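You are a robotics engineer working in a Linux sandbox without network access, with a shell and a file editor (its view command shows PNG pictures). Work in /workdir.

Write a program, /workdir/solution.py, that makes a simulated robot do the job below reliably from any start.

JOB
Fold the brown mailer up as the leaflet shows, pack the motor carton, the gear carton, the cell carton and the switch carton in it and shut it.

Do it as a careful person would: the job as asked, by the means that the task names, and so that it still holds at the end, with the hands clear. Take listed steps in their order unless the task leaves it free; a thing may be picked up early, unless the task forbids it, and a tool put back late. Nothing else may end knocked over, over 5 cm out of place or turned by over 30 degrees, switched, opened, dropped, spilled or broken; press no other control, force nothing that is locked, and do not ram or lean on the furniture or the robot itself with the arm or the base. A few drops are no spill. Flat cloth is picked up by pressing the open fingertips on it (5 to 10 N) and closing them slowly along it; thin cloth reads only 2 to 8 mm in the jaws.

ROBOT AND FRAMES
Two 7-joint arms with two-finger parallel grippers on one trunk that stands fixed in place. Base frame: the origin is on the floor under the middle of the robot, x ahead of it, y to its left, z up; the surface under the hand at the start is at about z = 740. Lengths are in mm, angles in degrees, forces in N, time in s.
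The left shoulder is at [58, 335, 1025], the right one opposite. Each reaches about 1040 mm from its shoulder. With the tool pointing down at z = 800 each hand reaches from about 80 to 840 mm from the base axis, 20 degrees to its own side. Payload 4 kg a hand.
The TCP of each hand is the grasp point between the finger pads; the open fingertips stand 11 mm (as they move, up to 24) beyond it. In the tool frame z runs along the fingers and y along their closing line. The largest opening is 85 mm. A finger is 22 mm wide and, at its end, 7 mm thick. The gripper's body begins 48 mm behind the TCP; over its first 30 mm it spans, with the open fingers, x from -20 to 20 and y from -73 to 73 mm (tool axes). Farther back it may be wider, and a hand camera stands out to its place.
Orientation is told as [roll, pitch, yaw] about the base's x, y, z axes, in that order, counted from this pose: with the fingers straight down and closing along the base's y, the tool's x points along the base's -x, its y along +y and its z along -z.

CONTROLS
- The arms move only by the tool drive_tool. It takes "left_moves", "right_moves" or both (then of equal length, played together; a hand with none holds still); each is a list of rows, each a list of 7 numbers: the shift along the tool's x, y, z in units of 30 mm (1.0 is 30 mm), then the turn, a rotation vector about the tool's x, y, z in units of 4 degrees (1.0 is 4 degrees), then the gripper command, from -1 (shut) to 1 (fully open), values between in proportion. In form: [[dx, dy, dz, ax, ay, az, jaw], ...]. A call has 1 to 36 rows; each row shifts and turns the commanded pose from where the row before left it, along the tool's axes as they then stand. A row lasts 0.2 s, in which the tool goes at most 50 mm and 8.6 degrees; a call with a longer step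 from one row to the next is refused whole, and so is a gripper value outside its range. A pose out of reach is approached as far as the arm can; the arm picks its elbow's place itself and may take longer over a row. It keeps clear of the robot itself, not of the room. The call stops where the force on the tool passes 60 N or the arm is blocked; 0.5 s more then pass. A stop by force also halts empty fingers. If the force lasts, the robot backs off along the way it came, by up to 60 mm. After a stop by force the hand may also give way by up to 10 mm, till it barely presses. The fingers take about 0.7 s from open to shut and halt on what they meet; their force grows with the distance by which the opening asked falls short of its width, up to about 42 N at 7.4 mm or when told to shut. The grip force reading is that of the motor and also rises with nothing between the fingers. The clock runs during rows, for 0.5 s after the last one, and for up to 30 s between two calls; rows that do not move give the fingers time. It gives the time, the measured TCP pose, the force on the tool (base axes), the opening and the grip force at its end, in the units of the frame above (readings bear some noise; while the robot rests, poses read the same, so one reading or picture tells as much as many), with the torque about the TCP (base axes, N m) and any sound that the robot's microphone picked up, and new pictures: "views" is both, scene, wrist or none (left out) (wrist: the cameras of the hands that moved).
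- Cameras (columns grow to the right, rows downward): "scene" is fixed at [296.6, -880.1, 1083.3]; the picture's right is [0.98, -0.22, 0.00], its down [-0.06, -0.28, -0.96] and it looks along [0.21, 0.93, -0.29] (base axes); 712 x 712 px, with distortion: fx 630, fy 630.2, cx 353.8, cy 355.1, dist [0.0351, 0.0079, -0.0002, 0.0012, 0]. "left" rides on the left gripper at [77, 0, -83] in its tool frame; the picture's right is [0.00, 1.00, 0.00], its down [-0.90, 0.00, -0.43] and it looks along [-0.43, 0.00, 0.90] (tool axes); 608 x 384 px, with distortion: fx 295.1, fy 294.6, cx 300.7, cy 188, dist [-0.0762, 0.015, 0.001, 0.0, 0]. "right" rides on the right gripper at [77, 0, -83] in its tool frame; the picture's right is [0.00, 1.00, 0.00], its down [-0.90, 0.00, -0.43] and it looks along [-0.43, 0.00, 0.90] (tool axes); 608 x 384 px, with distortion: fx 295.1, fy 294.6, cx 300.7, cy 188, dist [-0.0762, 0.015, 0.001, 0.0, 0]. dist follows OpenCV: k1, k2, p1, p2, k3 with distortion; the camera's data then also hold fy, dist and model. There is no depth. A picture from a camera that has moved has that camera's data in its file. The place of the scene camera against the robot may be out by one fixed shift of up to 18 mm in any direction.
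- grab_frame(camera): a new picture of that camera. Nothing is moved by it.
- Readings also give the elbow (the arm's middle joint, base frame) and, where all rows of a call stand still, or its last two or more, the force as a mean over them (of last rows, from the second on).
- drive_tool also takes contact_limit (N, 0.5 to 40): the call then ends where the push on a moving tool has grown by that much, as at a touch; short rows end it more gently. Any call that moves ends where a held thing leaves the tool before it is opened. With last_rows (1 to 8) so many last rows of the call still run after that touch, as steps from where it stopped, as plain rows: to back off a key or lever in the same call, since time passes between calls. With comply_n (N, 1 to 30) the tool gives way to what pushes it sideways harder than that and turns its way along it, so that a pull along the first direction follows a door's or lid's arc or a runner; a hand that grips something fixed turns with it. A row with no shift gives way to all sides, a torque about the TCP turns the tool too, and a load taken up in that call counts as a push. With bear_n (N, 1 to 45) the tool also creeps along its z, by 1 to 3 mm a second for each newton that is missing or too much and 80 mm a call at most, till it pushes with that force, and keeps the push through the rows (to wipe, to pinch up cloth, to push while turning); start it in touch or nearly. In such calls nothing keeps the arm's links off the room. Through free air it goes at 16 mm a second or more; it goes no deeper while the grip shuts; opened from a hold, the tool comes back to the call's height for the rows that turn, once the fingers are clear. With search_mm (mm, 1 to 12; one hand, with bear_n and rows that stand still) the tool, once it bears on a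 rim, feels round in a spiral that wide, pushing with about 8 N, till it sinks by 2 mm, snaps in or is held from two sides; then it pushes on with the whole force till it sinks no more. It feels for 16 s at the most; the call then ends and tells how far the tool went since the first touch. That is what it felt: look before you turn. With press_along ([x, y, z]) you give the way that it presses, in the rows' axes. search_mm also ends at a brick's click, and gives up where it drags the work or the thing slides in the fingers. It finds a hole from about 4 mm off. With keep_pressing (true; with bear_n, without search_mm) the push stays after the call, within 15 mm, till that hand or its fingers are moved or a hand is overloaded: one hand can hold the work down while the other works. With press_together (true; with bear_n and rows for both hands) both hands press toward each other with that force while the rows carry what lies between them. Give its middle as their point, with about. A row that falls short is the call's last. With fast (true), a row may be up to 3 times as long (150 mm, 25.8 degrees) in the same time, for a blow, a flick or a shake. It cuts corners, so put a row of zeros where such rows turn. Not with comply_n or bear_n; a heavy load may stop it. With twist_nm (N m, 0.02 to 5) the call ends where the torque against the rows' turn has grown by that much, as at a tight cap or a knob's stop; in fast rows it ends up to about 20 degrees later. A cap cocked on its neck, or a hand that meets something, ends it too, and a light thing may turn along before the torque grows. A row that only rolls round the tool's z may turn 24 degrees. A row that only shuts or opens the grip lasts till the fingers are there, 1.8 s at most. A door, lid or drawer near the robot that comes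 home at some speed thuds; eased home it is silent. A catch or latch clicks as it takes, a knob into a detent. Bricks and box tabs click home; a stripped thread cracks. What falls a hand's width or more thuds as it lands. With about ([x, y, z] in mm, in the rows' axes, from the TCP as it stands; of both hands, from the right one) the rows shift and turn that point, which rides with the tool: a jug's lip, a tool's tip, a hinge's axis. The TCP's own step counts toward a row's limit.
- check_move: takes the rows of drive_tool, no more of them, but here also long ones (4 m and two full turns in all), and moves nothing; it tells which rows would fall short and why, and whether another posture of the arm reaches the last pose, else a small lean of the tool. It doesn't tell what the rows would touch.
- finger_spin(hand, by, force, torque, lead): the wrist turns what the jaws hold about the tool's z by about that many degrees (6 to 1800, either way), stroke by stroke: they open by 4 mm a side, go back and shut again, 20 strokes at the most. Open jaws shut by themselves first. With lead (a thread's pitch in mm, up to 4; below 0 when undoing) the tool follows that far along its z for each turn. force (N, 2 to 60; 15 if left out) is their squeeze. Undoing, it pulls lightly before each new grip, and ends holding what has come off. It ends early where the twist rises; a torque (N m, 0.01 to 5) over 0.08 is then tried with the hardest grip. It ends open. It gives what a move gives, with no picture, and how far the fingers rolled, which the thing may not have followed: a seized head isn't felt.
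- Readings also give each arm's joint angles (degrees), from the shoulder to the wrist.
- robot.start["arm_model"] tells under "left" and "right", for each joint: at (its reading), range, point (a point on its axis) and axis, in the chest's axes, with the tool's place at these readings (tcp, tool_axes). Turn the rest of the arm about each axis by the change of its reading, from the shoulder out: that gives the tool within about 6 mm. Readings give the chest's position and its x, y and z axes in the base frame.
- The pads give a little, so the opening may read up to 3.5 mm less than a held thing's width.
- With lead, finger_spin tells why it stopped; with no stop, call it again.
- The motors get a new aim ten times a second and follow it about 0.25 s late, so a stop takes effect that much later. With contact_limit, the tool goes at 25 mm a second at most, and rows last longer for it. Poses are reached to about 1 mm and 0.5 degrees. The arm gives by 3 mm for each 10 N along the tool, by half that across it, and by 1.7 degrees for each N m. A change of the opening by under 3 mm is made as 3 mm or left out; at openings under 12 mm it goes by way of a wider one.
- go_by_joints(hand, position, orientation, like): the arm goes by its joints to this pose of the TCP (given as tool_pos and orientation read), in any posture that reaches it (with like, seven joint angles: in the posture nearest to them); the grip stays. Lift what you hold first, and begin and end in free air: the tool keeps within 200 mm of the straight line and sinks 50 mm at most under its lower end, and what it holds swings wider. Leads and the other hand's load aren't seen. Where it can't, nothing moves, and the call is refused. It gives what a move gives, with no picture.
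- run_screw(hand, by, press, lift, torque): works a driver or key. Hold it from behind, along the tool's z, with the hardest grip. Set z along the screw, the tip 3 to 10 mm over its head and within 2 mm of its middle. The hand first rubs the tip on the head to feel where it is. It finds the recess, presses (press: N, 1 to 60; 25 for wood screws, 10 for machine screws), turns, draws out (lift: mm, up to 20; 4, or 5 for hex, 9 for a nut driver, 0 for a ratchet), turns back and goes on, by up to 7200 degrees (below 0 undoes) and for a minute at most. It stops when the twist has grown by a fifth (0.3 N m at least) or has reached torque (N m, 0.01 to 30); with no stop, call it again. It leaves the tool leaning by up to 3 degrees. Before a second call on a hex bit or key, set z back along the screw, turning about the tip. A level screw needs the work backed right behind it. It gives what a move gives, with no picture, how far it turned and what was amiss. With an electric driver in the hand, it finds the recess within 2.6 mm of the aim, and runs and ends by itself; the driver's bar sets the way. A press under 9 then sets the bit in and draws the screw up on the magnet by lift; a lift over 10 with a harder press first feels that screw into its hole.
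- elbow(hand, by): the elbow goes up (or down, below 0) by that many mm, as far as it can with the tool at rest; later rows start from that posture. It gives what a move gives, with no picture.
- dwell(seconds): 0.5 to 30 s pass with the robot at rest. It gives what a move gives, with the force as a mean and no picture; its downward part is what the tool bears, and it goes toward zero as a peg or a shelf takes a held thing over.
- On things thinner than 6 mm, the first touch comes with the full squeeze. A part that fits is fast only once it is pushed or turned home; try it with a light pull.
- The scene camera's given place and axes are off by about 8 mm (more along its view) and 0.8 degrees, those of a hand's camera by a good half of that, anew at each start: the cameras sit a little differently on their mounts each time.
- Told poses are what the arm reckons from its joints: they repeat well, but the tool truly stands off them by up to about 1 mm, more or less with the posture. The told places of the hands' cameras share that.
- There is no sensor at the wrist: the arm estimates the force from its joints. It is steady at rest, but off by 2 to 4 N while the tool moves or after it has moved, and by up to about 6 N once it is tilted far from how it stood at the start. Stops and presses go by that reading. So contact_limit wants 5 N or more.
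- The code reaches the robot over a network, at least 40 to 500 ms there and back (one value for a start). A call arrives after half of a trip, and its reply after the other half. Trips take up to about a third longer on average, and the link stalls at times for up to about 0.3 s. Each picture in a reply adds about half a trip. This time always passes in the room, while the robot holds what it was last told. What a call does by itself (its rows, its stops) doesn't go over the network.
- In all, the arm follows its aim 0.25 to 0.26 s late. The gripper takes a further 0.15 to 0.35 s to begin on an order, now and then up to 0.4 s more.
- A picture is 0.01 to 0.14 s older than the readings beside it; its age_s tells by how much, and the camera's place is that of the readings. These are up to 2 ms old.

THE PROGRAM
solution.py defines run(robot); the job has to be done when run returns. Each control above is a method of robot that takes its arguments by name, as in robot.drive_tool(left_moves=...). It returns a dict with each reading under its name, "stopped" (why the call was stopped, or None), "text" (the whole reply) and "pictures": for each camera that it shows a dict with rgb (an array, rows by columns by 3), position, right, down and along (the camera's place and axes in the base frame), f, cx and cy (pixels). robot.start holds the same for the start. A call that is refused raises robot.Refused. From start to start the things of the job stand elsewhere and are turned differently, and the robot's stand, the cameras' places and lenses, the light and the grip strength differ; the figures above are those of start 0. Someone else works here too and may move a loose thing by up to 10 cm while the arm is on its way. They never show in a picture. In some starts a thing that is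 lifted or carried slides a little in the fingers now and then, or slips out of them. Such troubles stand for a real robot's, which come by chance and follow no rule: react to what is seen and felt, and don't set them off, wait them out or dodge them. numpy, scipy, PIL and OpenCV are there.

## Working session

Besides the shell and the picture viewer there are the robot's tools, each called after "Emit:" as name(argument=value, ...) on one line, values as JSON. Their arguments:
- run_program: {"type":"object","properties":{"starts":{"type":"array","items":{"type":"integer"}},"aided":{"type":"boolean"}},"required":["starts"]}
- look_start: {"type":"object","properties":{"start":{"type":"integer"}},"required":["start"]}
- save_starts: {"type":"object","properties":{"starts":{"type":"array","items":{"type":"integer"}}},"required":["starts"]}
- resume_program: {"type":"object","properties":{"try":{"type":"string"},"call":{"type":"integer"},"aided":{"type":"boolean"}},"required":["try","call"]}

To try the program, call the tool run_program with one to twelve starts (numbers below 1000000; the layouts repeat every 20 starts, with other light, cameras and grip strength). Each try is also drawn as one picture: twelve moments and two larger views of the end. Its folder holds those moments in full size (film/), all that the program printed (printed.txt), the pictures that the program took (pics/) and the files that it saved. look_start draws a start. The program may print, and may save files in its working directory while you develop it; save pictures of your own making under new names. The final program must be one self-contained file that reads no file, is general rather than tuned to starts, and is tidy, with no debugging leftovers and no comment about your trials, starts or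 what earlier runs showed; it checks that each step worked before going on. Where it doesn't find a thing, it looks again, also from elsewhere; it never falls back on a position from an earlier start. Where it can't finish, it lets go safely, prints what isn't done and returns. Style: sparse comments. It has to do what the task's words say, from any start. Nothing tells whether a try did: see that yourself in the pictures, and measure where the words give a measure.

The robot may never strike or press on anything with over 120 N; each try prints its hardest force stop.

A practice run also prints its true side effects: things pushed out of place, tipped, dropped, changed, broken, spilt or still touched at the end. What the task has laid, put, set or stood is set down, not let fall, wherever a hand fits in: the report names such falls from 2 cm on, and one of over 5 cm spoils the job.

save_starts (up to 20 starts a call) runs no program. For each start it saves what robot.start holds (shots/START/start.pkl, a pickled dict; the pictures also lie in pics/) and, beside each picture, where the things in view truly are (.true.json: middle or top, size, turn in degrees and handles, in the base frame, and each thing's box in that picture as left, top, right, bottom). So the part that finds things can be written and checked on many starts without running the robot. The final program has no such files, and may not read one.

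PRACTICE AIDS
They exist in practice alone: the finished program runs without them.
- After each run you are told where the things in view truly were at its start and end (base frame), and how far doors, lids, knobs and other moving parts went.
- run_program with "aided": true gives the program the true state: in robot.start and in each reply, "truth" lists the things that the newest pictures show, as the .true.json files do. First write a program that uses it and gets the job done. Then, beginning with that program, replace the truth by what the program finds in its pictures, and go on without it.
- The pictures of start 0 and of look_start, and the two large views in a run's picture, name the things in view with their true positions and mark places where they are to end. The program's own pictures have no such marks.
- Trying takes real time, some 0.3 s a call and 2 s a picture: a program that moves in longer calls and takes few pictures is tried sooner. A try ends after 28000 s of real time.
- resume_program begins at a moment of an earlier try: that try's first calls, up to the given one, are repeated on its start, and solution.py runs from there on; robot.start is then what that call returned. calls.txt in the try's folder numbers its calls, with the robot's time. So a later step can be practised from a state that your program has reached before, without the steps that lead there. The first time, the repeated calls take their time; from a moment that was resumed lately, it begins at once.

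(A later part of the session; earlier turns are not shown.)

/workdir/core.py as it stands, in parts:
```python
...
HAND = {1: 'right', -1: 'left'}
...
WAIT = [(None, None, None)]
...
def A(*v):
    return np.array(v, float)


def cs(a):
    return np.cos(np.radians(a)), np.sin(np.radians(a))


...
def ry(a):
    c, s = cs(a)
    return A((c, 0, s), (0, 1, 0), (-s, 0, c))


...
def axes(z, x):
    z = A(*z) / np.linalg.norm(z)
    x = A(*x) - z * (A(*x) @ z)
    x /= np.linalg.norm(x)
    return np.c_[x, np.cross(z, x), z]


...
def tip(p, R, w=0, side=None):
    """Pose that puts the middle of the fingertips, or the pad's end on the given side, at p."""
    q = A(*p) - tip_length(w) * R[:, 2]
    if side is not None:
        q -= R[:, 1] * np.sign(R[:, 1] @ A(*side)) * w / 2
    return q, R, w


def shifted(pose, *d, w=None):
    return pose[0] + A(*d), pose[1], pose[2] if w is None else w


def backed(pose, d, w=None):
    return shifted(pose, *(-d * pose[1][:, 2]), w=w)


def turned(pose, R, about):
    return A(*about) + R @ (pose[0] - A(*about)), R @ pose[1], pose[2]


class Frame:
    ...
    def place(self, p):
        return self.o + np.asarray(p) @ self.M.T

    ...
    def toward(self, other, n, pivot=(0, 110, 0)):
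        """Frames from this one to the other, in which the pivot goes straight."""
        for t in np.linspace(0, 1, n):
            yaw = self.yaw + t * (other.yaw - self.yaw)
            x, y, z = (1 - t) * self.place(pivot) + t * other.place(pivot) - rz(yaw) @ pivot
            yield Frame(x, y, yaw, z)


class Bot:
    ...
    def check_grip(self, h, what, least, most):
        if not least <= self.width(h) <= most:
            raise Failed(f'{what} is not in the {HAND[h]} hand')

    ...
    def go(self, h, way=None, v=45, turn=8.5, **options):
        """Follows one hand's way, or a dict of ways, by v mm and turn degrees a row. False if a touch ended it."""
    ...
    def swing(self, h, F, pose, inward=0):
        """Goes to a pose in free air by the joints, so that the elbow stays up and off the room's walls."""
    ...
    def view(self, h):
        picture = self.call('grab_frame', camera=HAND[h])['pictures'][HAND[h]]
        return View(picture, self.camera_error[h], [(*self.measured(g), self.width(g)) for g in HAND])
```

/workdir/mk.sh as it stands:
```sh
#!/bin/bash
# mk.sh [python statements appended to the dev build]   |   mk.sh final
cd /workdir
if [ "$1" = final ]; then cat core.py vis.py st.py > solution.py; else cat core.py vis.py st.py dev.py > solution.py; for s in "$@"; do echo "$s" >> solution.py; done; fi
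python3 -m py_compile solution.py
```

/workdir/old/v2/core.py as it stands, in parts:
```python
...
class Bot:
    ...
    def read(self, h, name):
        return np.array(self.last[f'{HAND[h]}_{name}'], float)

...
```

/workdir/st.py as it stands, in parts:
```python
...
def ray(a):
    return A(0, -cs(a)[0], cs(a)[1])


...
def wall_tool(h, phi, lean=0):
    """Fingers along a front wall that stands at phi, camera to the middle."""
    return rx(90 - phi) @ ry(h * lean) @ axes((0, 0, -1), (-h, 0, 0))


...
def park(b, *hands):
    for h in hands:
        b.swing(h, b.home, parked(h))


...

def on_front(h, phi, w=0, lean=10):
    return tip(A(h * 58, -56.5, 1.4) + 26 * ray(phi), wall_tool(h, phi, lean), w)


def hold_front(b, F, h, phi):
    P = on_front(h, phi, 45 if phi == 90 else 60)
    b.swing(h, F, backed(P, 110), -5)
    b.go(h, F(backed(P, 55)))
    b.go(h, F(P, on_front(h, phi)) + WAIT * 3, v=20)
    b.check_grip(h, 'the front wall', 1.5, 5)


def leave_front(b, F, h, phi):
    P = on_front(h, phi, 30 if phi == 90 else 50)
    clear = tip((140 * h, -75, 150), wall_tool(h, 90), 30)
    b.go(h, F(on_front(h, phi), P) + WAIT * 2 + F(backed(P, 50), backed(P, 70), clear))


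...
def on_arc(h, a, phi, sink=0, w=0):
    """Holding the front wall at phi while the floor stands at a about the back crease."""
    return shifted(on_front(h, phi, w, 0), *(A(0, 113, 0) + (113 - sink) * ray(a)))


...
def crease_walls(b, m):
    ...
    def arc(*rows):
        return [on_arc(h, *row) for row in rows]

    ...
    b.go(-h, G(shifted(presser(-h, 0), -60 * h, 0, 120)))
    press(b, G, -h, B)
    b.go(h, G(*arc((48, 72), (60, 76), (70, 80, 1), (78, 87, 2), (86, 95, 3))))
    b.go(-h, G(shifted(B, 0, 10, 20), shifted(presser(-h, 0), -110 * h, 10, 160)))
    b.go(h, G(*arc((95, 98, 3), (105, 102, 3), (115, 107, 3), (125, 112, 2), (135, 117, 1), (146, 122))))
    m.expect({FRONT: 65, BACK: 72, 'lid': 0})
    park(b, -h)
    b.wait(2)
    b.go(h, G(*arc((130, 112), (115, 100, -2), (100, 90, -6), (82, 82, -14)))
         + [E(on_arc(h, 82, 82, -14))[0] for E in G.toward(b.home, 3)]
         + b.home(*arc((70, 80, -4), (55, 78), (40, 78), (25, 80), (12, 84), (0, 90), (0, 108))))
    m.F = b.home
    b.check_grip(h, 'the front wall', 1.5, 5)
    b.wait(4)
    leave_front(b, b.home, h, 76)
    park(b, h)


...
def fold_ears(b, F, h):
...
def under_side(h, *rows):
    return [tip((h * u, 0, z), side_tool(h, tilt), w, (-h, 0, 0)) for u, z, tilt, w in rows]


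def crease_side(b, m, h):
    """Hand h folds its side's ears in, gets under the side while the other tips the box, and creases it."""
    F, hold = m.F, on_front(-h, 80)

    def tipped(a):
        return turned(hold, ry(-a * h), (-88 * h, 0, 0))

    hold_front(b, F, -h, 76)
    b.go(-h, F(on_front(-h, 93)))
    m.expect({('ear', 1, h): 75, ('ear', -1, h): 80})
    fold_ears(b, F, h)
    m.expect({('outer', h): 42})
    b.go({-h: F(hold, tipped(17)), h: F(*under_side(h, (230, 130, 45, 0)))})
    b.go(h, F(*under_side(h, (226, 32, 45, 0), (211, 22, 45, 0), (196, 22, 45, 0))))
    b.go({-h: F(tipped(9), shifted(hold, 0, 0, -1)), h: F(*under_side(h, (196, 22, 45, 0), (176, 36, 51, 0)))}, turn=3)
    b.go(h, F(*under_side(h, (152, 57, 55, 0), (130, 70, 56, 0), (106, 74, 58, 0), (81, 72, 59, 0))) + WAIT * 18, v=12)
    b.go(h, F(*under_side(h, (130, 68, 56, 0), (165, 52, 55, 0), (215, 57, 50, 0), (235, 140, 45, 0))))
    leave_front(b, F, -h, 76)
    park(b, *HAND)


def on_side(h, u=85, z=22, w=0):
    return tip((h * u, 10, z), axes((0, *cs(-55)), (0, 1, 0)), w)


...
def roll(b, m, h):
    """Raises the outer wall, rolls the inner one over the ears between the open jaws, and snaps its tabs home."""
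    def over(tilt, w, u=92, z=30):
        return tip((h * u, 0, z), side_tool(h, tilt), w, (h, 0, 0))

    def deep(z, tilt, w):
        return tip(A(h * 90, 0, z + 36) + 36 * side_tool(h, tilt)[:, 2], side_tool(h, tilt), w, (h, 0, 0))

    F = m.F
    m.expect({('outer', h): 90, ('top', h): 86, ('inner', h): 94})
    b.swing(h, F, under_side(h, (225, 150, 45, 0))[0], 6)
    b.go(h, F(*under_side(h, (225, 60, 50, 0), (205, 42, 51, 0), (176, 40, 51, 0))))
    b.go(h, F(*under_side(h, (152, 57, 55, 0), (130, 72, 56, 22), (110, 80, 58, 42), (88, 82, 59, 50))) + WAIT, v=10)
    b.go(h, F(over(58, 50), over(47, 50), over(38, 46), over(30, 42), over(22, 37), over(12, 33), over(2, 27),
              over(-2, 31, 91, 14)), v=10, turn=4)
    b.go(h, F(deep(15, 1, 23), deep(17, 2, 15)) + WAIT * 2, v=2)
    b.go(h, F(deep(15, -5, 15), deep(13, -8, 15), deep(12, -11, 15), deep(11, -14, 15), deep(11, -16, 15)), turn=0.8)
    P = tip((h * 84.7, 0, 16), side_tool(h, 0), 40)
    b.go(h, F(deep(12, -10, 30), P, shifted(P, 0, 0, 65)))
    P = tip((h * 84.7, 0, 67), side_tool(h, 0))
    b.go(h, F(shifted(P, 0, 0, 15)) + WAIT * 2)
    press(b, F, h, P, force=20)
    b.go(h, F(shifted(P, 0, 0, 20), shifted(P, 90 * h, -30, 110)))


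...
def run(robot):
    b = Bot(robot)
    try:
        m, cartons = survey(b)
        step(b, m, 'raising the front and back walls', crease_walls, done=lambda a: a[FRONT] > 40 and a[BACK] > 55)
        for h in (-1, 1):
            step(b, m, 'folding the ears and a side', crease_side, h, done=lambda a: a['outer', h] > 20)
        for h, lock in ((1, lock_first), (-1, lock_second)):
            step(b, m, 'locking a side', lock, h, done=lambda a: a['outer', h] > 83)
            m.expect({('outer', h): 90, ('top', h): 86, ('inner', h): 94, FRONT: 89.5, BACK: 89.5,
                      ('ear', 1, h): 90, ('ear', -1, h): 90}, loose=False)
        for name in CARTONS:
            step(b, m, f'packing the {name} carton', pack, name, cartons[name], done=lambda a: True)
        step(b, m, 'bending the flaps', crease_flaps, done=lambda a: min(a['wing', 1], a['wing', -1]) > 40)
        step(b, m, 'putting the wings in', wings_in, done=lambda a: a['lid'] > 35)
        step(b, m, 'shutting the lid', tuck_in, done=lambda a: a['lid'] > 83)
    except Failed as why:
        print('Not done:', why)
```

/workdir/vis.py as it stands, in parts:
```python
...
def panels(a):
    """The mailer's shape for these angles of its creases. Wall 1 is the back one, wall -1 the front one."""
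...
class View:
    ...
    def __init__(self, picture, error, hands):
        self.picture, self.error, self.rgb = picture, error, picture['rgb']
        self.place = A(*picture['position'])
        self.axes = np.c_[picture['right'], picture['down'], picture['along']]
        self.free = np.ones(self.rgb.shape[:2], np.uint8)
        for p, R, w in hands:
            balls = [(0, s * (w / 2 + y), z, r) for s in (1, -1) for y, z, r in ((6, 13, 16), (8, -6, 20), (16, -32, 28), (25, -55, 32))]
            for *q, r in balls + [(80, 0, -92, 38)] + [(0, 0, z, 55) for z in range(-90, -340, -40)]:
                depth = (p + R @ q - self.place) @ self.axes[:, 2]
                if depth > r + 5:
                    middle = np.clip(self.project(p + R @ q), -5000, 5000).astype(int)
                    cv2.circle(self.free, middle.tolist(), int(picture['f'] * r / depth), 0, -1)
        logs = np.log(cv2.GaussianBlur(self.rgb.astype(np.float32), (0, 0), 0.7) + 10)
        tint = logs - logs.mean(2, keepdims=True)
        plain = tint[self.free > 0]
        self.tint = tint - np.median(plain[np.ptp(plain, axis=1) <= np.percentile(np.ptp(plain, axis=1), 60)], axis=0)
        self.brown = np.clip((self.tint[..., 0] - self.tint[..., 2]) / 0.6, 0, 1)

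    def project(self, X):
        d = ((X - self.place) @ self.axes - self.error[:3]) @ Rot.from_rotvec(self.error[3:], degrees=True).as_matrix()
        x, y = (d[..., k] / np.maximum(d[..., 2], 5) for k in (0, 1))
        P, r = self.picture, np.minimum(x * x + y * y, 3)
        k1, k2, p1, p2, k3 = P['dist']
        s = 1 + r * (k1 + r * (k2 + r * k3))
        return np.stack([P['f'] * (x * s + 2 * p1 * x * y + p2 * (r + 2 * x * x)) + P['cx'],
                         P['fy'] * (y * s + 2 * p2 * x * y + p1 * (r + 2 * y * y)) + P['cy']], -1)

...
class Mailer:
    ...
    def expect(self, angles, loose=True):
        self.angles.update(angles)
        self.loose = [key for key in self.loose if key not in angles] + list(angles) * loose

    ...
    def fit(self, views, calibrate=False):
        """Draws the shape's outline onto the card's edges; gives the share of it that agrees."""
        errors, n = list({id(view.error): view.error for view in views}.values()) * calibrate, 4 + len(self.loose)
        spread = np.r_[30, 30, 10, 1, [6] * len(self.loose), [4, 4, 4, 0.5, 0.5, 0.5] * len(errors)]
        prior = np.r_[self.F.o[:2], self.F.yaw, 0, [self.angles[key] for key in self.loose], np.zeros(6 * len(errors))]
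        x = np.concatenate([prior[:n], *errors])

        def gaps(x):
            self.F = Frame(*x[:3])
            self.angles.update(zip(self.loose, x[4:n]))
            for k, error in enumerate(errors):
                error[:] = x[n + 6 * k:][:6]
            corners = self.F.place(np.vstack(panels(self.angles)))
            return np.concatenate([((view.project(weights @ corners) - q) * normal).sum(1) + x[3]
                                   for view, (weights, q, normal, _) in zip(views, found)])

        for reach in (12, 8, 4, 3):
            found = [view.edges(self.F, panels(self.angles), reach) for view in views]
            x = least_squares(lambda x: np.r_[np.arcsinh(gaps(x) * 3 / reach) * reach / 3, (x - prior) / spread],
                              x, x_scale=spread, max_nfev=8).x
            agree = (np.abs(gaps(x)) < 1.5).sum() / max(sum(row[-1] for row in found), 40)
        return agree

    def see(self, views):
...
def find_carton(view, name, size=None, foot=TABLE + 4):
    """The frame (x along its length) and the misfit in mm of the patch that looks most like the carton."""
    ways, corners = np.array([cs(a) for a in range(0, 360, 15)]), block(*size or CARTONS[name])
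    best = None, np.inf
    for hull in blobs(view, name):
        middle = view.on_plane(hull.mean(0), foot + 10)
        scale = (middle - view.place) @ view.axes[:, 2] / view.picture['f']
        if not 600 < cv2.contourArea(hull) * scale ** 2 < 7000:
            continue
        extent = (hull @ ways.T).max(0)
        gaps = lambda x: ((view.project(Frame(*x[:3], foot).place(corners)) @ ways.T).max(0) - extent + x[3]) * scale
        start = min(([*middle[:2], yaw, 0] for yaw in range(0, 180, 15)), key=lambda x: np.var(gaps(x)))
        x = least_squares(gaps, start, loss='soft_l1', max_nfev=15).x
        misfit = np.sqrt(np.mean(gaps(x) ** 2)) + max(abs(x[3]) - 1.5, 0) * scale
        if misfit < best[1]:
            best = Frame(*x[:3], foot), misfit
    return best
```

```bash
cd /workdir && python3 - <<'EOF'
import re
s=open('st.py').read()
def rep(a,b,n=1):
    global s
    assert s.count(a)>=1,a
    s=s.replace(a,b) if n==0 else s.replace(a,b,n)
rep('''def on_front(h, phi, w=0, lean=10):
    return tip(A(h * 58, -56.5, 1.4) + 26 * ray(phi), wall_tool(h, phi, lean), w)


def hold_front(b, F, h, phi):
    P = on_front(h, phi, 45 if phi == 90 else 60)
    b.swing(h, F, backed(P, 110), -5)
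    b.go(h, F(backed(P, 55)))
    b.go(h, F(P, on_front(h, phi)) + WAIT * 3, v=20)
    b.check_grip(h, 'the front wall', 1.5, 5)


def leave_front(b, F, h, phi):
    P = on_front(h, phi, 30 if phi == 90 else 50)
    clear = tip((140 * h, -75, 150), wall_tool(h, 90), 30)
    b.go(h, F(on_front(h, phi), P) + WAIT * 2 + F(backed(P, 50), backed(P, 70), clear))
''','''def on_front(h, phi, w=0, u=58, lean=10):
    return tip(A(h * u, -56.5, 1.4) + 26 * ray(phi), wall_tool(h, phi, lean), w)


def hold_front(b, F, h, phi, *where):
    P = on_front(h, phi, 45 if phi == 90 else 60, *where)
    b.swing(h, F, backed(P, 110), -5)
    b.go(h, F(backed(P, 55)))
    b.go(h, F(P, on_front(h, phi, 0, *where)) + WAIT * 3, v=20)
    b.check_grip(h, 'the front wall', 1.5, 5)


def leave_front(b, F, h, phi, *where):
    P = on_front(h, phi, 30 if phi == 90 else 50, *where)
    clear = tip((140 * h, -75, 150), wall_tool(h, 90), 30)
    b.go(h, F(on_front(h, phi, 0, *where), P) + WAIT * 2 + F(backed(P, 50), backed(P, 70), clear))
''')
rep("on_front(h, phi, w, 0), *(A(0, 113, 0)","on_front(h, phi, w, lean=0), *(A(0, 113, 0)")
rep('''    b.go(h, G(*arc((130, 112), (115, 100, -2), (100, 90, -6), (82, 82, -14)))
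         + [E(on_arc(h, 82, 82, -14))[0] for E in G.toward(b.home, 3)]
         + b.home(*arc((70, 80, -4), (55, 78), (40, 78), (25, 80), (12, 84), (0, 90), (0, 108))))
''','''    b.go(h, G(*arc((130, 112), (115, 100, -2), (100, 90, -4), (85, 84, -4), (70, 80, -2), (55, 78), (40, 78), (25, 80))))
    b.go(h, [E(on_arc(h, 25, 80, -8))[0] for E in G.toward(b.home, 5, (0, 0, 0))]
         + b.home(*arc((25, 80), (12, 84), (0, 90), (0, 108))), v=30, turn=6)
''')
a=s.index('def crease_side'); e=s.index('def on_side')
s=s[:a]+'''def crease_side(b, m, h):
    """Hand h folds its side's ears in, gets under the side while the other lifts the box, and creases it."""
    F, where = m.F, (16, 15)
    hold = on_front(-h, 80, 0, *where)
    hold_front(b, F, -h, 76, *where)
    b.go(-h, F(on_front(-h, 93, 0, *where)))
    m.expect({('ear', 1, h): 75, ('ear', -1, h): 80})
    fold_ears(b, F, h)
    m.expect({('outer', h): 42})
    lifted = shifted(turned(hold, ry(-5 * h), (0, 0, 0)), 0, 0, 42)
    b.go({-h: F(hold, lifted), h: F(*under_side(h, (232, 130, 42, 0)))})
    b.go(h, F(*under_side(h, (228, 32, 42, 0), (222, 21, 42, 0), (192, 18, 45, 0))))
    b.go({-h: F(shifted(hold, 0, 0, 20), shifted(hold, 0, 0, -1)),
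          h: F(*under_side(h, (188, 24, 47, 0), (174, 36, 51, 0)))}, v=8)
    b.go(h, F(*under_side(h, (152, 57, 55, 0), (130, 70, 56, 0), (106, 74, 58, 0), (81, 72, 59, 0))) + WAIT * 18, v=12)
    b.go(h, F(*under_side(h, (130, 68, 56, 0), (165, 52, 55, 0), (215, 57, 50, 0), (235, 140, 45, 0))))
    leave_front(b, F, -h, 76, *where)
    park(b, *HAND)


'''+s[e:]
rep('''    F = m.F
    m.expect({('outer', h): 90, ('top', h): 86, ('inner', h): 94})
    b.swing(h, F, under_side(h, (225, 150, 45, 0))[0], 6)
    b.go(h, F(*under_side(h, (225, 60, 50, 0), (205, 42, 51, 0), (176, 40, 51, 0))))
''','''    F, z = m.F, np.clip(122 * cs(m.angles['outer', h])[1] - 20, 18, 40)
    m.expect({('outer', h): 90, ('top', h): 86, ('inner', h): 94})
    b.swing(h, F, under_side(h, (228, 150, 45, 0))[0], 6)
    b.go(h, F(*under_side(h, (228, z + 20, 46, 0), (212, z + 2, 46, 0), (186, z, 47, 0), (174, 38, 51, 0))))
''')
rep("done=lambda a: a['outer', h] > 20","done=lambda a: a['outer', h] > 30")
open('st.py','w').write(s)

s=open('vis.py').read()
rep('''                depth = (p + R @ q - self.place) @ self.axes[:, 2]
                if depth > r + 5:
                    middle = np.clip(self.project(p + R @ q), -5000, 5000).astype(int)
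                    cv2.circle(self.free, middle.tolist(), int(picture['f'] * r / depth), 0, -1)
''','''                if self.scale(p + R @ q) * picture['f'] > r + 5:
                    middle = np.clip(self.project(p + R @ q), -5000, 5000).astype(int)
                    cv2.circle(self.free, middle.tolist(), int(r / self.scale(p + R @ q)), 0, -1)
''')
rep('''    def project(self, X):
''','''    def scale(self, X):
        """Millimetres to a pixel at these points."""
        return (X - self.place) @ self.axes[:, 2] / self.picture['f']

    def project(self, X):
''')
rep('''            agree = (np.abs(gaps(x)) < 1.5).sum() / max(sum(row[-1] for row in found), 40)
        return agree
''','''            off = np.abs(gaps(x))
        corners = self.F.place(np.vstack(panels(self.angles)))
        scale = np.concatenate([view.scale(row[0] @ corners) for view, row in zip(views, found)])
        return ((off < 1.5) | (off * scale < 2.2)).sum() / max(sum(row[-1] for row in found), 40)
''')
rep("scale = (middle - view.place) @ view.axes[:, 2] / view.picture['f']","scale = view.scale(middle)")
open('vis.py','w').write(s)
EOF
./mk.sh && python3 rp.py 033_start34/* 033_start27/* | cut -c1-170; cat mock.py | head -80
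```

```text
033_start34/s003 survey ag 0.92 err [-0.5 -0.6] 0.6 
033_start34/s007 crease_walls ag 0.79 err [ 0.5 -0.4] 0.7 
033_start34/s009 crease_walls ag 0.91 err [ 1.1 -0.7] 0.4 fw=52 bw=66 l=-5/-0
033_start34/s011 crease_side-1 ag 0.89 err [ 0.5 -1. ] 0.1 fw=53 bw=70 l=-4/-0 lbe=70/71 lfe=77/77 low=-1
033_start27/s003 survey ag 0.82 err [-1.3  1.4] 0.1 
033_start27/s007 crease_walls ag 0.86 err [-0.6  0.1] -0.0 
033_start27/s009 crease_walls ag 0.93 err [-0.6 -0.5] -0.8 fw=53 bw=67 l=-4/-0
033_start27/s011 crease_side-1 ag 0.93 err [-1.2 -0.8] -0.1 fw=53 bw=71 l=-4/-0 lbe=65/68 lfe=76/76 low=34/26
033_start27/s013 crease_side1 ag 0.93 err [-1.1 -0.4] -0.6 fw=54 bw=69 l=-4/-0 lbe=65 lfe=75/75 low=22 rbe=69/69 rfe=79/77 row=42
033_start27/s015 lock_first1 ag 1.00 err [-1.4 -0.8] -0.3 l=-1/-1 lbe=65/69 lfe=75 low=12 fw=91 bw=87 rbe=85/90 rfe=86 row=89/90 rwt=84/85 riw=94/95
033_start27/s017 lock_second-1 ag 0.95 err [-0.5 -1.4] -0.5 l=-3/-1 lbe=60/68 lfe=67/76 low=8 lwt=1 liw=80/14
import sys, pickle, numpy as np, importlib.util
from scipy.spatial.transform import Rotation as Rot
import chk
R0=np.diag([-1.,1,-1])
def where():
    f=sys._getframe(2)
    while f.f_code.co_name in('call','send','go','swing','press','park'): f=f.f_back
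    return f'{f.f_code.co_name}:{f.f_lineno}'
class Mock:
    class Refused(Exception): pass
    def __init__(s, n=14):
        s.start=pickle.load(open(f'/workdir/shots/{n}/start.pkl','rb')); s.s=dict(s.start,stopped=None,text=''); s.t=0; s.q={h:s.s[h+'_joint angles'] for h in('left','right')}; s.n=0; s.log=[]
        s.P={h:(np.array(s.s[h+'_tool_pos']),Rot.from_euler('xyz',s.s[h+'_orientation'],degrees=True).as_matrix()@R0,85) for h in s.q}
    def drive_tool(s, **k):
        s.n+=1; n=0; w={}; s.at=where()
        for h in s.q:
            rows=k.get(h+'_moves')
            if not rows: continue
            p,R,g=s.P[h]; n=len(rows); worst=0; el=0; j6=j4=999; jump=0
            for r in rows:
                r=np.array(r); assert np.linalg.norm(r[:3])*30<=(150 if k.get('fast') else 50) and np.linalg.norm(r[3:6])*4<=(25.8 if k.get('fast') else 8.6),r
                p=p+R@r[:3]*30; R=R@Rot.from_rotvec(r[3:6]*4,degrees=True).as_matrix(); q,e=chk.track(h,p,R,s.q[h]); jump=float(max(jump,np.abs(q-s.q[h]).max())); s.q[h]=q; el=max(el,max(x[1] for x in chk.fk(h,q)[2][2:])); worst=float(max(worst,e)); j6=float(min(j6,q[5])); j4=float(min(j4,q[3])); g=(r[6]+1)*42.5
                s.log.append((s.n,h,p,R,g)); w.setdefault(h,[]).append((p,R,g))
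            s.P[h]=(p,R,g); s.s.update({h+'_tool_pos':p.round(1).tolist(),h+'_orientation':Rot.from_matrix(R@R0.T).as_euler('xyz',degrees=True).tolist(),h+'_joint angles':s.q[h].tolist(),h+'_grip_width':round(g,1)})
            bad=bool(h=='left' and el>s.wall-65)
            if worst>1 or jump>30 or bad or j4<22: print(f'[{s.at} {h[0]}',*([f'ik{worst:.0f}',s.q[h].round().astype(int)]*(worst>1)+[f'j4={j4:.0f}']*(j4<22)+[f'jump{jump:.0f}']*(jump>30)+[f'wall{s.wall-el:.0f}']*bad),end='] ')
        d=999
        for i in range(n):
            Q=[w[h][i] if h in w else s.P[h] for h in s.q]
            if np.linalg.norm(Q[0][0]-Q[1][0])<330:
                X=[np.vstack(list(chk.grip(g).values()))[::7]@R.T+p for p,R,g in Q]; N=[np.concatenate([[k]*len(v) for k,v in chk.grip(g).items()])[::7] for p,R,g in Q]; D,I=chk.cKDTree(X[0]).query(X[1],distance_upper_bound=30); j=D.argmin()
                if D[j]<d: d=D[j]; who=f'row{i} L{N[0][I[j]]} R{N[1][j]}'
        if d<12 and 'square' not in s.at: print(f'[{s.at} hands {d:.0f} {who}]',end=' ')
        s.t+=0.2*n+0.8; s.s['clock']=round(s.t,1); return dict(s.s)
    def go_by_joints(s, hand, position, orientation, like):
        h=hand; p=np.array(position); R=Rot.from_euler('xyz',orientation,degrees=True).as_matrix()@R0; s.q[h],e=chk.track(h,p,R,like); (e>1 or np.abs(s.q[h]-like).max()>25 or h=='left' and max(x[1] for x in chk.fk(h,s.q[h])[2][2:])>s.wall-65) and print('[swing',where(),h[0],np.round(like),round(e),end='] '); s.P[h]=(p,R,s.P[h][2]); s.t+=3
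        s.s.update({h+'_tool_pos':position,h+'_orientation':orientation}); return dict(s.s)
    def elbow(s, hand, by): return dict(s.s)
    def dwell(s, seconds): s.t+=seconds; return dict(s.s)
    def grab_frame(s, camera): return dict(s.s)
if __name__=='__main__':
    src=''.join(open(f).read() for f in('core.py','vis.py','st.py'))
    for n in map(int,sys.argv[1:] or [14]):
        g={}; exec(compile(src,'solution.py','exec'),g); L=pickle.load(open('w/lay.pkl','rb'))[n]; Frame=g['Frame']; M=g['Mailer']
        g['Bot'].view=lambda b,h:None; g['Bot'].check_grip=lambda *a:None; M.see=lambda m,v:True; M.search=lambda *a:None
        def fit(m,v,calibrate=False): m.F=Frame(*L['brown mailer']['centre'][:2],L['brown mailer']['yaw']); return 1
        M.fit=fit; g['find_carton']=lambda v,k,*a,**kw:(Frame(*L[k+' carton']['centre'][:2],L[k+' carton']['yaw'],744),1)
        r=Mock(n); r.wall=max(500,L['brown mailer']['centre'][1]+545,565+(min(L[k+' carton']['centre'][1] for k in('motor','switch'))+max(L[k+' carton']['centre'][1] for k in('gear','cell')))/2); print('start',n,end=' '); g['run'](r); print('time',round(r.t))
```

```bash
cd /workdir && nproc && (for n in 14 7 9 1 3; do timeout 500 python3 mock.py $n & done; wait) 2>&1 | cut -c1-600
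```

```text
2
start 3 [crease_side:689 r jump31] time 580
start 1 [crease_side:689 l jump30] time 573
start 14 time 572
start 7 time 582
start 9 [roll:746 r ik3 [  74   96  112   76  -85  109 -175]] time 583
```

Emit:
run_program(starts=[34,27,29,41], aided=true)

```text
start 34: the program ran to its end; ended at 379 s after 122 calls; force stops 0; side effects: none; picture: runs/034_start34/film.png
truly, at the start (base frame, mm): brown mailer middle [558.0, -33.0, 741.0], turned -95.0 degrees; motor carton middle [634.0, 253.0, 755.0], turned -105.0 degrees; brown mailer inside top [562.0, -33.0, 743.0], turned -95.0 degrees; gear carton middle [632.0, -413.0, 754.0], turned -84.0 degrees; cell carton middle [544.0, -423.0, 753.0], turned -88.0 degrees; switch carton middle [720.0, 237.0, 753.0], turned -101.0 degrees; brown mailer left inner wall middle [573.0, 148.0, 741.0], turned to 0.0 degrees (shut 90.0, open 0.0); brown mailer left wall top middle [571.0, 116.0, 741.0], turned to 0.0 degrees (shut 90.0, open 0.0); brown mailer left front ear middle [483.0, 84.0, 741.0], turned to -0.0 degrees (shut 90.0, open 0.0); brown mailer left outer wall middle [568.0, 84.0, 741.0], turned to -0.0 degrees (shut 90.0, open 0.0); brown mailer right inner wall middle [543.0, -214.0, 741.0], turned to 0.0 degrees (shut 90.0, open 0.0); brown mailer right wall top middle [545.0, -182.0, 741.0], turned to 0.0 degrees (shut 90.0, open 0.0); brown mailer left back ear middle [651.0, 70.0, 741.0], turned to 0.0 degrees (shut 90.0, open 0.0); brown mailer right front ear middle [465.0, -135.0, 741.0], turned to -0.0 degrees (shut 90.0, open 0.0); brown mailer right outer wall middle [548.0, -150.0, 741.0], turned to -0.0 degrees (shut 90.0, open 0.0); white kit tray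 middle [677.0, 245.0, 745.0], turned -101.0 degrees
truly, at the end (base frame, mm): brown mailer middle [503.0, -46.0, 741.0], turned -85.0 degrees; motor carton middle [634.0, 253.0, 755.0], turned -105.0 degrees; brown mailer inside top [507.0, -46.0, 743.0], turned -85.0 degrees; gear carton middle [632.0, -413.0, 754.0], turned -84.0 degrees; cell carton middle [544.0, -423.0, 753.0], turned -88.0 degrees; switch carton middle [720.0, 237.0, 753.0], turned -101.0 degrees; brown mailer left inner wall middle [490.0, 113.0, 801.0], turned to 1.1 degrees (shut 90.0, open 0.0); brown mailer left lid wing middle [581.0, 59.0, 851.0], turned to 0.5 degrees (shut 90.0, open 0.0); brown mailer right lid wing middle [598.0, -137.0, 851.0], turned to -0.7 degrees (shut 90.0, open 0.0); brown mailer left wall top middle [492.0, 90.0, 780.0], turned to 1.0 degrees (shut 90.0, open 0.0); brown mailer right wall top middle [514.0, -173.0, 788.0], turned to 40.9 degrees (shut 90.0, open 0.0); brown mailer right inner wall middle [512.0, -149.0, 805.0], turned to 62.2 degrees (shut 90.0, open 0.0); white kit tray middle [588.0, -418.0, 745.0], turned -84.0 degrees; brown mailer right front ear middle [459.0, -141.0, 778.0], turned to 75.8 degrees (shut 90.0, open 0.0); brown mailer tuck flap middle [611.0, -37.0, 927.0], turned to 0.2 degrees (shut 90.0, open 0.0); brown mailer left outer wall middle [494.0, 64.0, 760.0], turned to 38.9 degrees (shut 90.0, open 0.0)
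truly, parts that move: brown mailer left inner wall turns from 90 (shut) to 0 (open) degrees: 0 at the start, -0.2 to 6.1 on the way, 1.1 at the end; brown mailer left wall top turns from 90 (shut) to 0 (open) degrees: 0 at the start, -0.3 to 9.1 on the way, 1 at the end; brown mailer left front ear turns from 90 (shut) to 0 (open) degrees: -0 at the start, -0 to 146 on the way, 77.1 at the end; brown mailer left outer wall turns from 90 (shut) to 0 (open) degrees: -0 at the start, -0.3 to 93.4 on the way, 38.9 at the end; brown mailer right inner wall turns from 90 (shut) to 0 (open) degrees: 0 at the start, 0 to 108.5 on the way, 62.2 at the end; brown mailer right wall top turns from 90 (shut) to 0 (open) degrees: 0 at the start, 0 to 76.3 on the way, 40.9 at the end; brown mailer left back ear turns from 90 (shut) to 0 (open) degrees: 0 at the start, -0.1 to 129.9 on the way, 68.4 at the end; brown mailer right front ear turns from 90 (shut) to 0 (open) degrees: -0 at the start, -0 to 143.3 on the way, 75.8 at the end
  v003 557 -33 -94.5 ag 0.92 err [-0.6 -0.3] 0.5 tilt 0 
  home -45.0 [ 0.1 -1.1 -9.7 -0.5 -0.2  0.1] [-7.3 -2.1 -0.2 -0.4  0.7 -0.4]
#1 crease_walls call 16 t 35.7
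  v007 558 -33 -94.5 ag 0.79 err [ 0.4 -0.2] 0.5 tilt 0 
  v009 490 -49 -86.7 ag 0.91 err [ 1.  -0.5] 0.3 tilt 0 fw=53 bw=67 l=-4/-0
#2 crease_side-1 call 46 t 113.9
  v011 496 -49 -86.2 ag 0.89 err [ 1.1 -0.1] 0.8 tilt 0 fw=53 bw=68 l=-4/-0 lbe=66/68 lfe=76/77 low=47/49
#3 crease_side1 call 68 t 187.3
  v013 503 -48 -85.6 ag 0.90 err [ 0.5 -1.2] 0.4 tilt 0 fw=53 bw=69 l=-5/-0 lbe=63/68 lfe=75 low=41 rbe=68 rfe=79/76 row=47
#4 lock_first1 call 90 t 268.6
  v015 503 -48 -84.8 ag 0.91 err [ 0.5 -1.7] 0.2 tilt 0 l=-3/-1 lbe=68/68 lfe=76 low=34 fw=55 bw=76 rbe=38 rfe=80/76 row=47 rwt=41/41 riw=80/62
Not done: locking a side
end t 378.8 calls 122 clicks 0

start 27: the program ran to its end; ended at 449 s after 143 calls; force stops 0; side effects: none; picture: runs/034_start27/film.png
truly, at the start (base frame, mm): brown mailer middle [430.0, 14.0, 741.0], turned -162.0 degrees; motor carton middle [403.0, 254.0, 755.0], turned 5.0 degrees; brown mailer inside top [431.0, 10.0, 743.0], turned -162.0 degrees; gear carton middle [391.0, -332.0, 754.0], turned 22.0 degrees; cell carton middle [423.0, -413.0, 753.0], turned 17.0 degrees; switch carton middle [389.0, 341.0, 753.0], turned 9.0 degrees; brown mailer tuck flap middle [509.0, -223.0, 741.0], turned to -0.0 degrees (shut 90.0, open 0.0); brown mailer left front ear middle [508.0, 128.0, 741.0], turned to -0.0 degrees (shut 90.0, open 0.0); white kit tray middle [407.0, -372.0, 745.0], turned 22.0 degrees; brown mailer lid middle [483.0, -147.0, 741.0], turned to -0.0 degrees (shut 90.0, open 0.0); brown mailer left outer wall middle [542.0, 51.0, 741.0], turned to -0.0 degrees (shut 90.0, open 0.0); brown mailer left wall top middle [572.0, 61.0, 741.0], turned to 0.0 degrees (shut 90.0, open 0.0); brown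 mailer left inner wall middle [602.0, 71.0, 741.0], turned to 0.0 degrees (shut 90.0, open 0.0); brown mailer right lid wing middle [390.0, -179.0, 741.0], turned to 0.0 degrees (shut 90.0, open 0.0); brown mailer front wall middle [403.0, 95.0, 741.0], turned to 0.0 degrees (shut 90.0, open 0.0); brown mailer left lid wing middle [577.0, -117.0, 741.0], turned to 0.0 degrees (shut 90.0, open 0.0)
truly, at the end (base frame, mm): brown mailer middle [502.0, -35.0, 741.0], turned -93.0 degrees; motor carton middle [403.0, 254.0, 755.0], turned 5.0 degrees; brown mailer inside top [506.0, -35.0, 743.0], turned -93.0 degrees; gear carton middle [391.0, -332.0, 754.0], turned 22.0 degrees; cell carton middle [423.0, -413.0, 753.0], turned 17.0 degrees; switch carton middle [389.0, 341.0, 753.0], turned 9.0 degrees; brown mailer left lid wing middle [568.0, 60.0, 855.0], turned to 0.3 degrees (shut 90.0, open 0.0); brown mailer right lid wing middle [559.0, -136.0, 855.0], turned to -1.1 degrees (shut 90.0, open 0.0); white kit tray middle [407.0, -372.0, 745.0], turned 22.0 degrees; brown mailer left wall top middle [508.0, 90.0, 789.0], turned to 55.2 degrees (shut 90.0, open 0.0); white kit tray middle [396.0, 297.0, 745.0], turned 9.0 degrees; brown mailer left inner wall middle [506.0, 62.0, 799.0], turned to 61.1 degrees (shut 90.0, open 0.0); brown mailer tuck flap middle [568.0, -38.0, 934.0], turned to 0.2 degrees (shut 90.0, open 0.0); brown mailer right wall top middle [497.0, -120.0, 800.0], turned to 79.6 degrees (shut 90.0, open 0.0); brown mailer left outer wall middle [507.0, 73.0, 764.0], turned to 49.5 degrees (shut 90.0, open 0.0); brown mailer left front ear middle [474.0, 53.0, 769.0], turned to 86.7 degrees (shut 90.0, open 0.0)
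truly, parts that move: brown mailer tuck flap turns from 90 (shut) to 0 (open) degrees: -0 at the start, -0 to 0.3 on the way, 0.2 at the end; brown mailer left front ear turns from 90 (shut) to 0 (open) degrees: -0 at the start, -0 to 147.1 on the way, 86.7 at the end; brown mailer lid turns from 90 (shut) to 0 (open) degrees: -0 at the start, -5 to 2.7 on the way, -1.2 at the end; brown mailer left outer wall turns from 90 (shut) to 0 (open) degrees: -0 at the start, -1.9 to 93.3 on the way, 49.5 at the end; brown mailer left wall top turns from 90 (shut) to 0 (open) degrees: 0 at the start, 0 to 98.9 on the way, 55.2 at the end; brown mailer left inner wall turns from 90 (shut) to 0 (open) degrees: 0 at the start, 0 to 109.9 on the way, 61.1 at the end; brown mailer right lid wing turns from 90 (shut) to 0 (open) degrees: 0 at the start, -1.1 to 0.8 on the way, -1.1 at the end; brown mailer front wall turns from 90 (shut) to 0 (open) degrees: 0 at the start, -15.8 to 101.7 on the way, 90.3 at the end
  v003 428 15 -161.8 ag 0.81 err [-1.5  1. ] 0.2 tilt 0 
  home -40.0 [ 6.2  4.9 -1.2  0.7 -0.5 -0.7] [-1.9 -0.1  4.9  0.1 -0.   0.1]
#1 crease_walls call 16 t 32.4
  v007 429 14 -161.9 ag 0.84 err [-0.9  0.2] 0.1 tilt 0 
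  v009 493 -36 -93.2 ag 0.94 err [-0.1 -0.2] -0.2 tilt 0 fw=54 bw=68 l=-4/-0
#2 crease_side-1 call 46 t 108.6
  v011 497 -36 -93.4 ag 0.93 err [-1.1 -0.8] -0.4 tilt 0 fw=55 bw=70 l=-4/-0 lbe=67/71 lfe=77/77 low=50/50
#3 crease_side1 call 68 t 183.1
  v013 500 -36 -93.2 ag 0.92 err [-1.1 -0.9] -0.2 tilt 0 fw=55 bw=69 l=-5/-0 lbe=66 lfe=76/77 low=44 rbe=68/69 rfe=78 row=45
#4 lock_first1 call 90 t 255.2
  SOUND 115 roll:751 ['heard: click, click']
  v015 500 -35 -92.9 ag 0.96 err [-0.6 -1.6] 0.1 tilt 0 l=-1/-1 lbe=67/82 lfe=76 low=34 fw=91 bw=87 rbe=84 rfe=86 row=89/90 rwt=84/81 riw=94/98
#5 lock_second-1 call 123 t 362.1
  v017 502 -36 -92.8 ag 0.97 err [-0.2 -1. ] 0.2 tilt 0 l=-4/-1 lbe=60 lfe=38 low=47 lwt=46/55 liw=94/61
Not done: locking a side
end t 449.1 calls 143 clicks 2

start 29: the program ran to its end; ended at 349 s after 121 calls; force stops 0; side effects: none; picture: runs/034_start29/film.png
truly, at the start (base frame, mm): brown mailer middle [423.0, 130.0, 741.0], turned -59.0 degrees; motor carton middle [327.0, 412.0, 755.0], turned 23.0 degrees; brown mailer inside top [427.0, 132.0, 743.0], turned -59.0 degrees; gear carton middle [441.0, -254.0, 754.0], turned -15.0 degrees; cell carton middle [418.0, -339.0, 753.0], turned -20.0 degrees; switch carton middle [287.0, 490.0, 753.0], turned 27.0 degrees; brown mailer left back ear middle [438.0, 268.0, 741.0], turned to 0.0 degrees (shut 90.0, open 0.0); brown mailer left lid wing middle [518.0, 303.0, 741.0], turned to 0.0 degrees (shut 90.0, open 0.0); brown mailer left outer wall middle [363.0, 231.0, 741.0], turned to -0.0 degrees (shut 90.0, open 0.0); brown mailer left wall top middle [346.0, 259.0, 741.0], turned to 0.0 degrees (shut 90.0, open 0.0); brown mailer right front ear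 middle [408.0, -7.0, 741.0], turned to -0.0 degrees (shut 90.0, open 0.0); brown mailer back wall middle [497.0, 175.0, 741.0], turned to -0.0 degrees (shut 90.0, open 0.0); brown mailer left inner wall middle [329.0, 286.0, 741.0], turned to 0.0 degrees (shut 90.0, open 0.0); brown mailer lid middle [568.0, 218.0, 741.0], turned to -0.0 degrees (shut 90.0, open 0.0); brown mailer front wall middle [351.0, 86.0, 741.0], turned to 0.0 degrees (shut 90.0, open 0.0); brown mailer right outer wall middle [484.0, 30.0, 741.0], turned to -0.0 degrees (shut 90.0, open 0.0)
truly, at the end (base frame, mm): brown mailer middle [497.0, 73.0, 741.0], turned -88.0 degrees; motor carton middle [327.0, 412.0, 755.0], turned 23.0 degrees; brown mailer inside top [501.0, 73.0, 743.0], turned -88.0 degrees; gear carton middle [441.0, -254.0, 754.0], turned -15.0 degrees; cell carton middle [418.0, -339.0, 753.0], turned -20.0 degrees; brown mailer left inner wall middle [491.0, 233.0, 801.0], turned to 1.1 degrees (shut 90.0, open 0.0); brown mailer left lid wing middle [574.0, 174.0, 853.0], turned to 0.6 degrees (shut 90.0, open 0.0); brown mailer right lid wing middle [582.0, -23.0, 853.0], turned to -1.4 degrees (shut 90.0, open 0.0); white kit tray middle [430.0, -297.0, 745.0], turned -16.0 degrees; brown mailer right inner wall middle [501.0, -29.0, 805.0], turned to 63.3 degrees (shut 90.0, open 0.0); brown mailer left wall top middle [492.0, 209.0, 780.0], turned to 1.1 degrees (shut 90.0, open 0.0); brown mailer right front ear middle [452.0, -20.0, 777.0], turned to 76.0 degrees (shut 90.0, open 0.0); brown mailer tuck flap middle [596.0, 76.0, 930.0], turned to 0.1 degrees (shut 90.0, open 0.0); brown mailer right outer wall middle [501.0, -35.0, 763.0], turned to 48.3 degrees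 (shut 90.0, open 0.0); brown mailer left front ear middle [445.0, 162.0, 777.0], turned to 76.2 degrees (shut 90.0, open 0.0); brown mailer left outer wall middle [493.0, 184.0, 760.0], turned to 39.0 degrees (shut 90.0, open 0.0)
truly, parts that move: brown mailer left back ear turns from 90 (shut) to 0 (open) degrees: 0 at the start, 0 to 132 on the way, 71.4 at the end; brown mailer left lid wing turns from 90 (shut) to 0 (open) degrees: 0 at the start, 0 to 0.7 on the way, 0.6 at the end; brown mailer left outer wall turns from 90 (shut) to 0 (open) degrees: -0 at the start, -2.4 to 93.6 on the way, 39 at the end; brown mailer left wall top turns from 90 (shut) to 0 (open) degrees: 0 at the start, 0 to 10.6 on the way, 1.1 at the end; brown mailer right front ear turns from 90 (shut) to 0 (open) degrees: -0 at the start, -0 to 144.4 on the way, 76 at the end; brown mailer back wall turns from 90 (shut) to 0 (open) degrees: -0 at the start, -0.1 to 139 on the way, 78.1 at the end; brown mailer left inner wall turns from 90 (shut) to 0 (open) degrees: 0 at the start, 0 to 7.6 on the way, 1.1 at the end; brown mailer lid turns from 90 (shut) to 0 (open) degrees: -0 at the start, -6.5 to 6.1 on the way, -1.3 at the end
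  v003 424 129 -58.3 ag 0.90 err [ 0.6 -0.8] 0.7 tilt 0 
  home 75.0 [-2.   0.  -1.6 -0.3 -0.5 -0.4] [-1.9  2.8  1.1  0.3 -0.  -0.4]
#1 crease_walls call 16 t 30.1
  v007 424 128 -58.1 ag 0.83 err [ 1.1 -2.3] 0.9 tilt 0 
   (truth used)
  v009 494 74 -88.3 ag 0.88 err [ 1.3 -0.4] 0.7 tilt 0 fw=59 bw=73 l=-3/0
#2 crease_side-1 call 46 t 102.1
  v011 496 75 -87.9 ag 0.86 err [0.5 0.6] 1.1 tilt 0 fw=60 bw=72 l=-3/-0 lbe=68/70 lfe=77/76 low=47/49
#3 crease_side1 call 68 t 175.2
  v013 498 73 -87.8 ag 0.87 err [ 0.  -0.7] 0.2 tilt 0 fw=61 bw=71 l=-3/-0 lbe=66/68 lfe=76 low=37 rbe=71/69 rfe=82/76 row=39
#4 lock_first1 call 90 t 243.2
  v015 498 72 -87.3 ag 0.93 err [ 1.1 -0.5] 0.7 tilt 0 l=-3/-1 lbe=71/71 lfe=77 low=37 fw=60 bw=80 rbe=59/76 rfe=80/76 row=47 rwt=40/41 riw=77/63
Not done: locking a side
end t 348.7 calls 121 clicks 0

start 41: the program ran to its end; ended at 93 s after 46 calls; force stops 0; side effects: none; picture: runs/034_start41/film.png
truly, at the start (base frame, mm): brown mailer middle [527.0, -27.0, 741.0], turned -115.0 degrees; motor carton middle [521.0, 388.0, 755.0], turned -96.0 degrees; brown mailer inside top [531.0, -28.0, 743.0], turned -115.0 degrees; gear carton middle [513.0, -403.0, 754.0], turned 161.0 degrees; cell carton middle [542.0, -320.0, 753.0], turned 156.0 degrees; switch carton middle [609.0, 385.0, 753.0], turned -92.0 degrees; brown mailer left front ear middle [497.0, 109.0, 741.0], turned to -0.0 degrees (shut 90.0, open 0.0); brown mailer left inner wall middle [604.0, 138.0, 741.0], turned to 0.0 degrees (shut 90.0, open 0.0); brown mailer left wall top middle [591.0, 109.0, 741.0], turned to 0.0 degrees (shut 90.0, open 0.0); brown mailer left outer wall middle [577.0, 80.0, 741.0], turned to -0.0 degrees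 (shut 90.0, open 0.0); brown mailer front wall middle [450.0, 10.0, 741.0], turned to 0.0 degrees (shut 90.0, open 0.0); brown mailer left back ear middle [650.0, 37.0, 741.0], turned to 0.0 degrees (shut 90.0, open 0.0); brown mailer right wall top middle [464.0, -162.0, 741.0], turned to 0.0 degrees (shut 90.0, open 0.0); brown mailer right outer wall middle [477.0, -133.0, 741.0], turned to -0.0 degrees (shut 90.0, open 0.0); brown mailer right inner wall middle [450.0, -191.0, 741.0], turned to 0.0 degrees (shut 90.0, open 0.0); brown mailer right front ear middle [404.0, -90.0, 741.0], turned to -0.0 degrees (shut 90.0, open 0.0)
truly, at the end (base frame, mm): brown mailer middle [492.0, 31.0, 742.0], turned -89.0 degrees; motor carton middle [521.0, 388.0, 755.0], turned -96.0 degrees; brown mailer inside top [496.0, 32.0, 743.0], turned -89.0 degrees; gear carton middle [513.0, -403.0, 754.0], turned 161.0 degrees; cell carton middle [542.0, -320.0, 753.0], turned 156.0 degrees; switch carton middle [609.0, 385.0, 753.0], turned -92.0 degrees; white kit tray middle [528.0, -361.0, 745.0], turned 161.0 degrees; white kit tray middle [565.0, 387.0, 745.0], turned -92.0 degrees; brown mailer right inner wall middle [495.0, -150.0, 743.0], turned to -0.0 degrees (shut 90.0, open 0.0); brown mailer left inner wall middle [490.0, 213.0, 742.0], turned to -0.0 degrees (shut 90.0, open 0.0); brown mailer right wall top middle [495.0, -118.0, 742.0], turned to -0.0 degrees (shut 90.0, open 0.0); brown mailer left wall top middle [490.0, 181.0, 742.0], turned to -0.0 degrees (shut 90.0, open 0.0); brown mailer right front ear middle [424.0, -79.0, 766.0], turned to 0.0 degrees (shut 90.0, open 0.0); brown mailer left front ear middle [421.0, 140.0, 766.0], turned to -0.0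 degrees (shut 90.0, open 0.0); brown mailer right outer wall middle [494.0, -86.0, 742.0], turned to 0.8 degrees (shut 90.0, open 0.0); brown mailer left outer wall middle [491.0, 149.0, 742.0], turned to 0.1 degrees (shut 90.0, open 0.0)
truly, parts that move: brown mailer left front ear turns from 90 (shut) to 0 (open) degrees: -0 at the start, -0 to -0 on the way, -0 at the end; brown mailer left inner wall turns from 90 (shut) to 0 (open) degrees: 0 at the start, 0 to 0 on the way, -0 at the end; brown mailer left wall top turns from 90 (shut) to 0 (open) degrees: 0 at the start, 0 to 0 on the way, -0 at the end; brown mailer left outer wall turns from 90 (shut) to 0 (open) degrees: -0 at the start, -0 to 1.3 on the way, 0.1 at the end; brown mailer front wall turns from 90 (shut) to 0 (open) degrees: 0 at the start, 0 to 107.8 on the way, 61.2 at the end; brown mailer left back ear turns from 90 (shut) to 0 (open) degrees: 0 at the start, 0 to 0.5 on the way, 0.5 at the end; brown mailer right wall top turns from 90 (shut) to 0 (open) degrees: 0 at the start, 0 to 0 on the way, -0 at the end; brown mailer right outer wall turns from 90 (shut) to 0 (open) degrees: -0 at the start, -0 to 0.9 on the way, 0.8 at the end
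  v003 527 -25 -115.3 ag 0.90 err [-0.4  1.6] -0.3 tilt 0 
  home 32.0 [ 9.1  0.  -4.6  0.1 -0.1  0.2] [ 0.8 -0.6  3.7 -0.1  0.2  0.1]
#1 crease_walls call 16 t 28.0
  v007 526 -26 -115.3 ag 0.75 err [-0.5  0.8] -0.3 tilt 0 
  v009 493 32 -89.3 ag 0.87 err [0.7 1.3] -0.3 tilt 0 fw=60 bw=33 l=-3
Not done: raising the front and back walls
end t 92.7 calls 46 clicks 0
```

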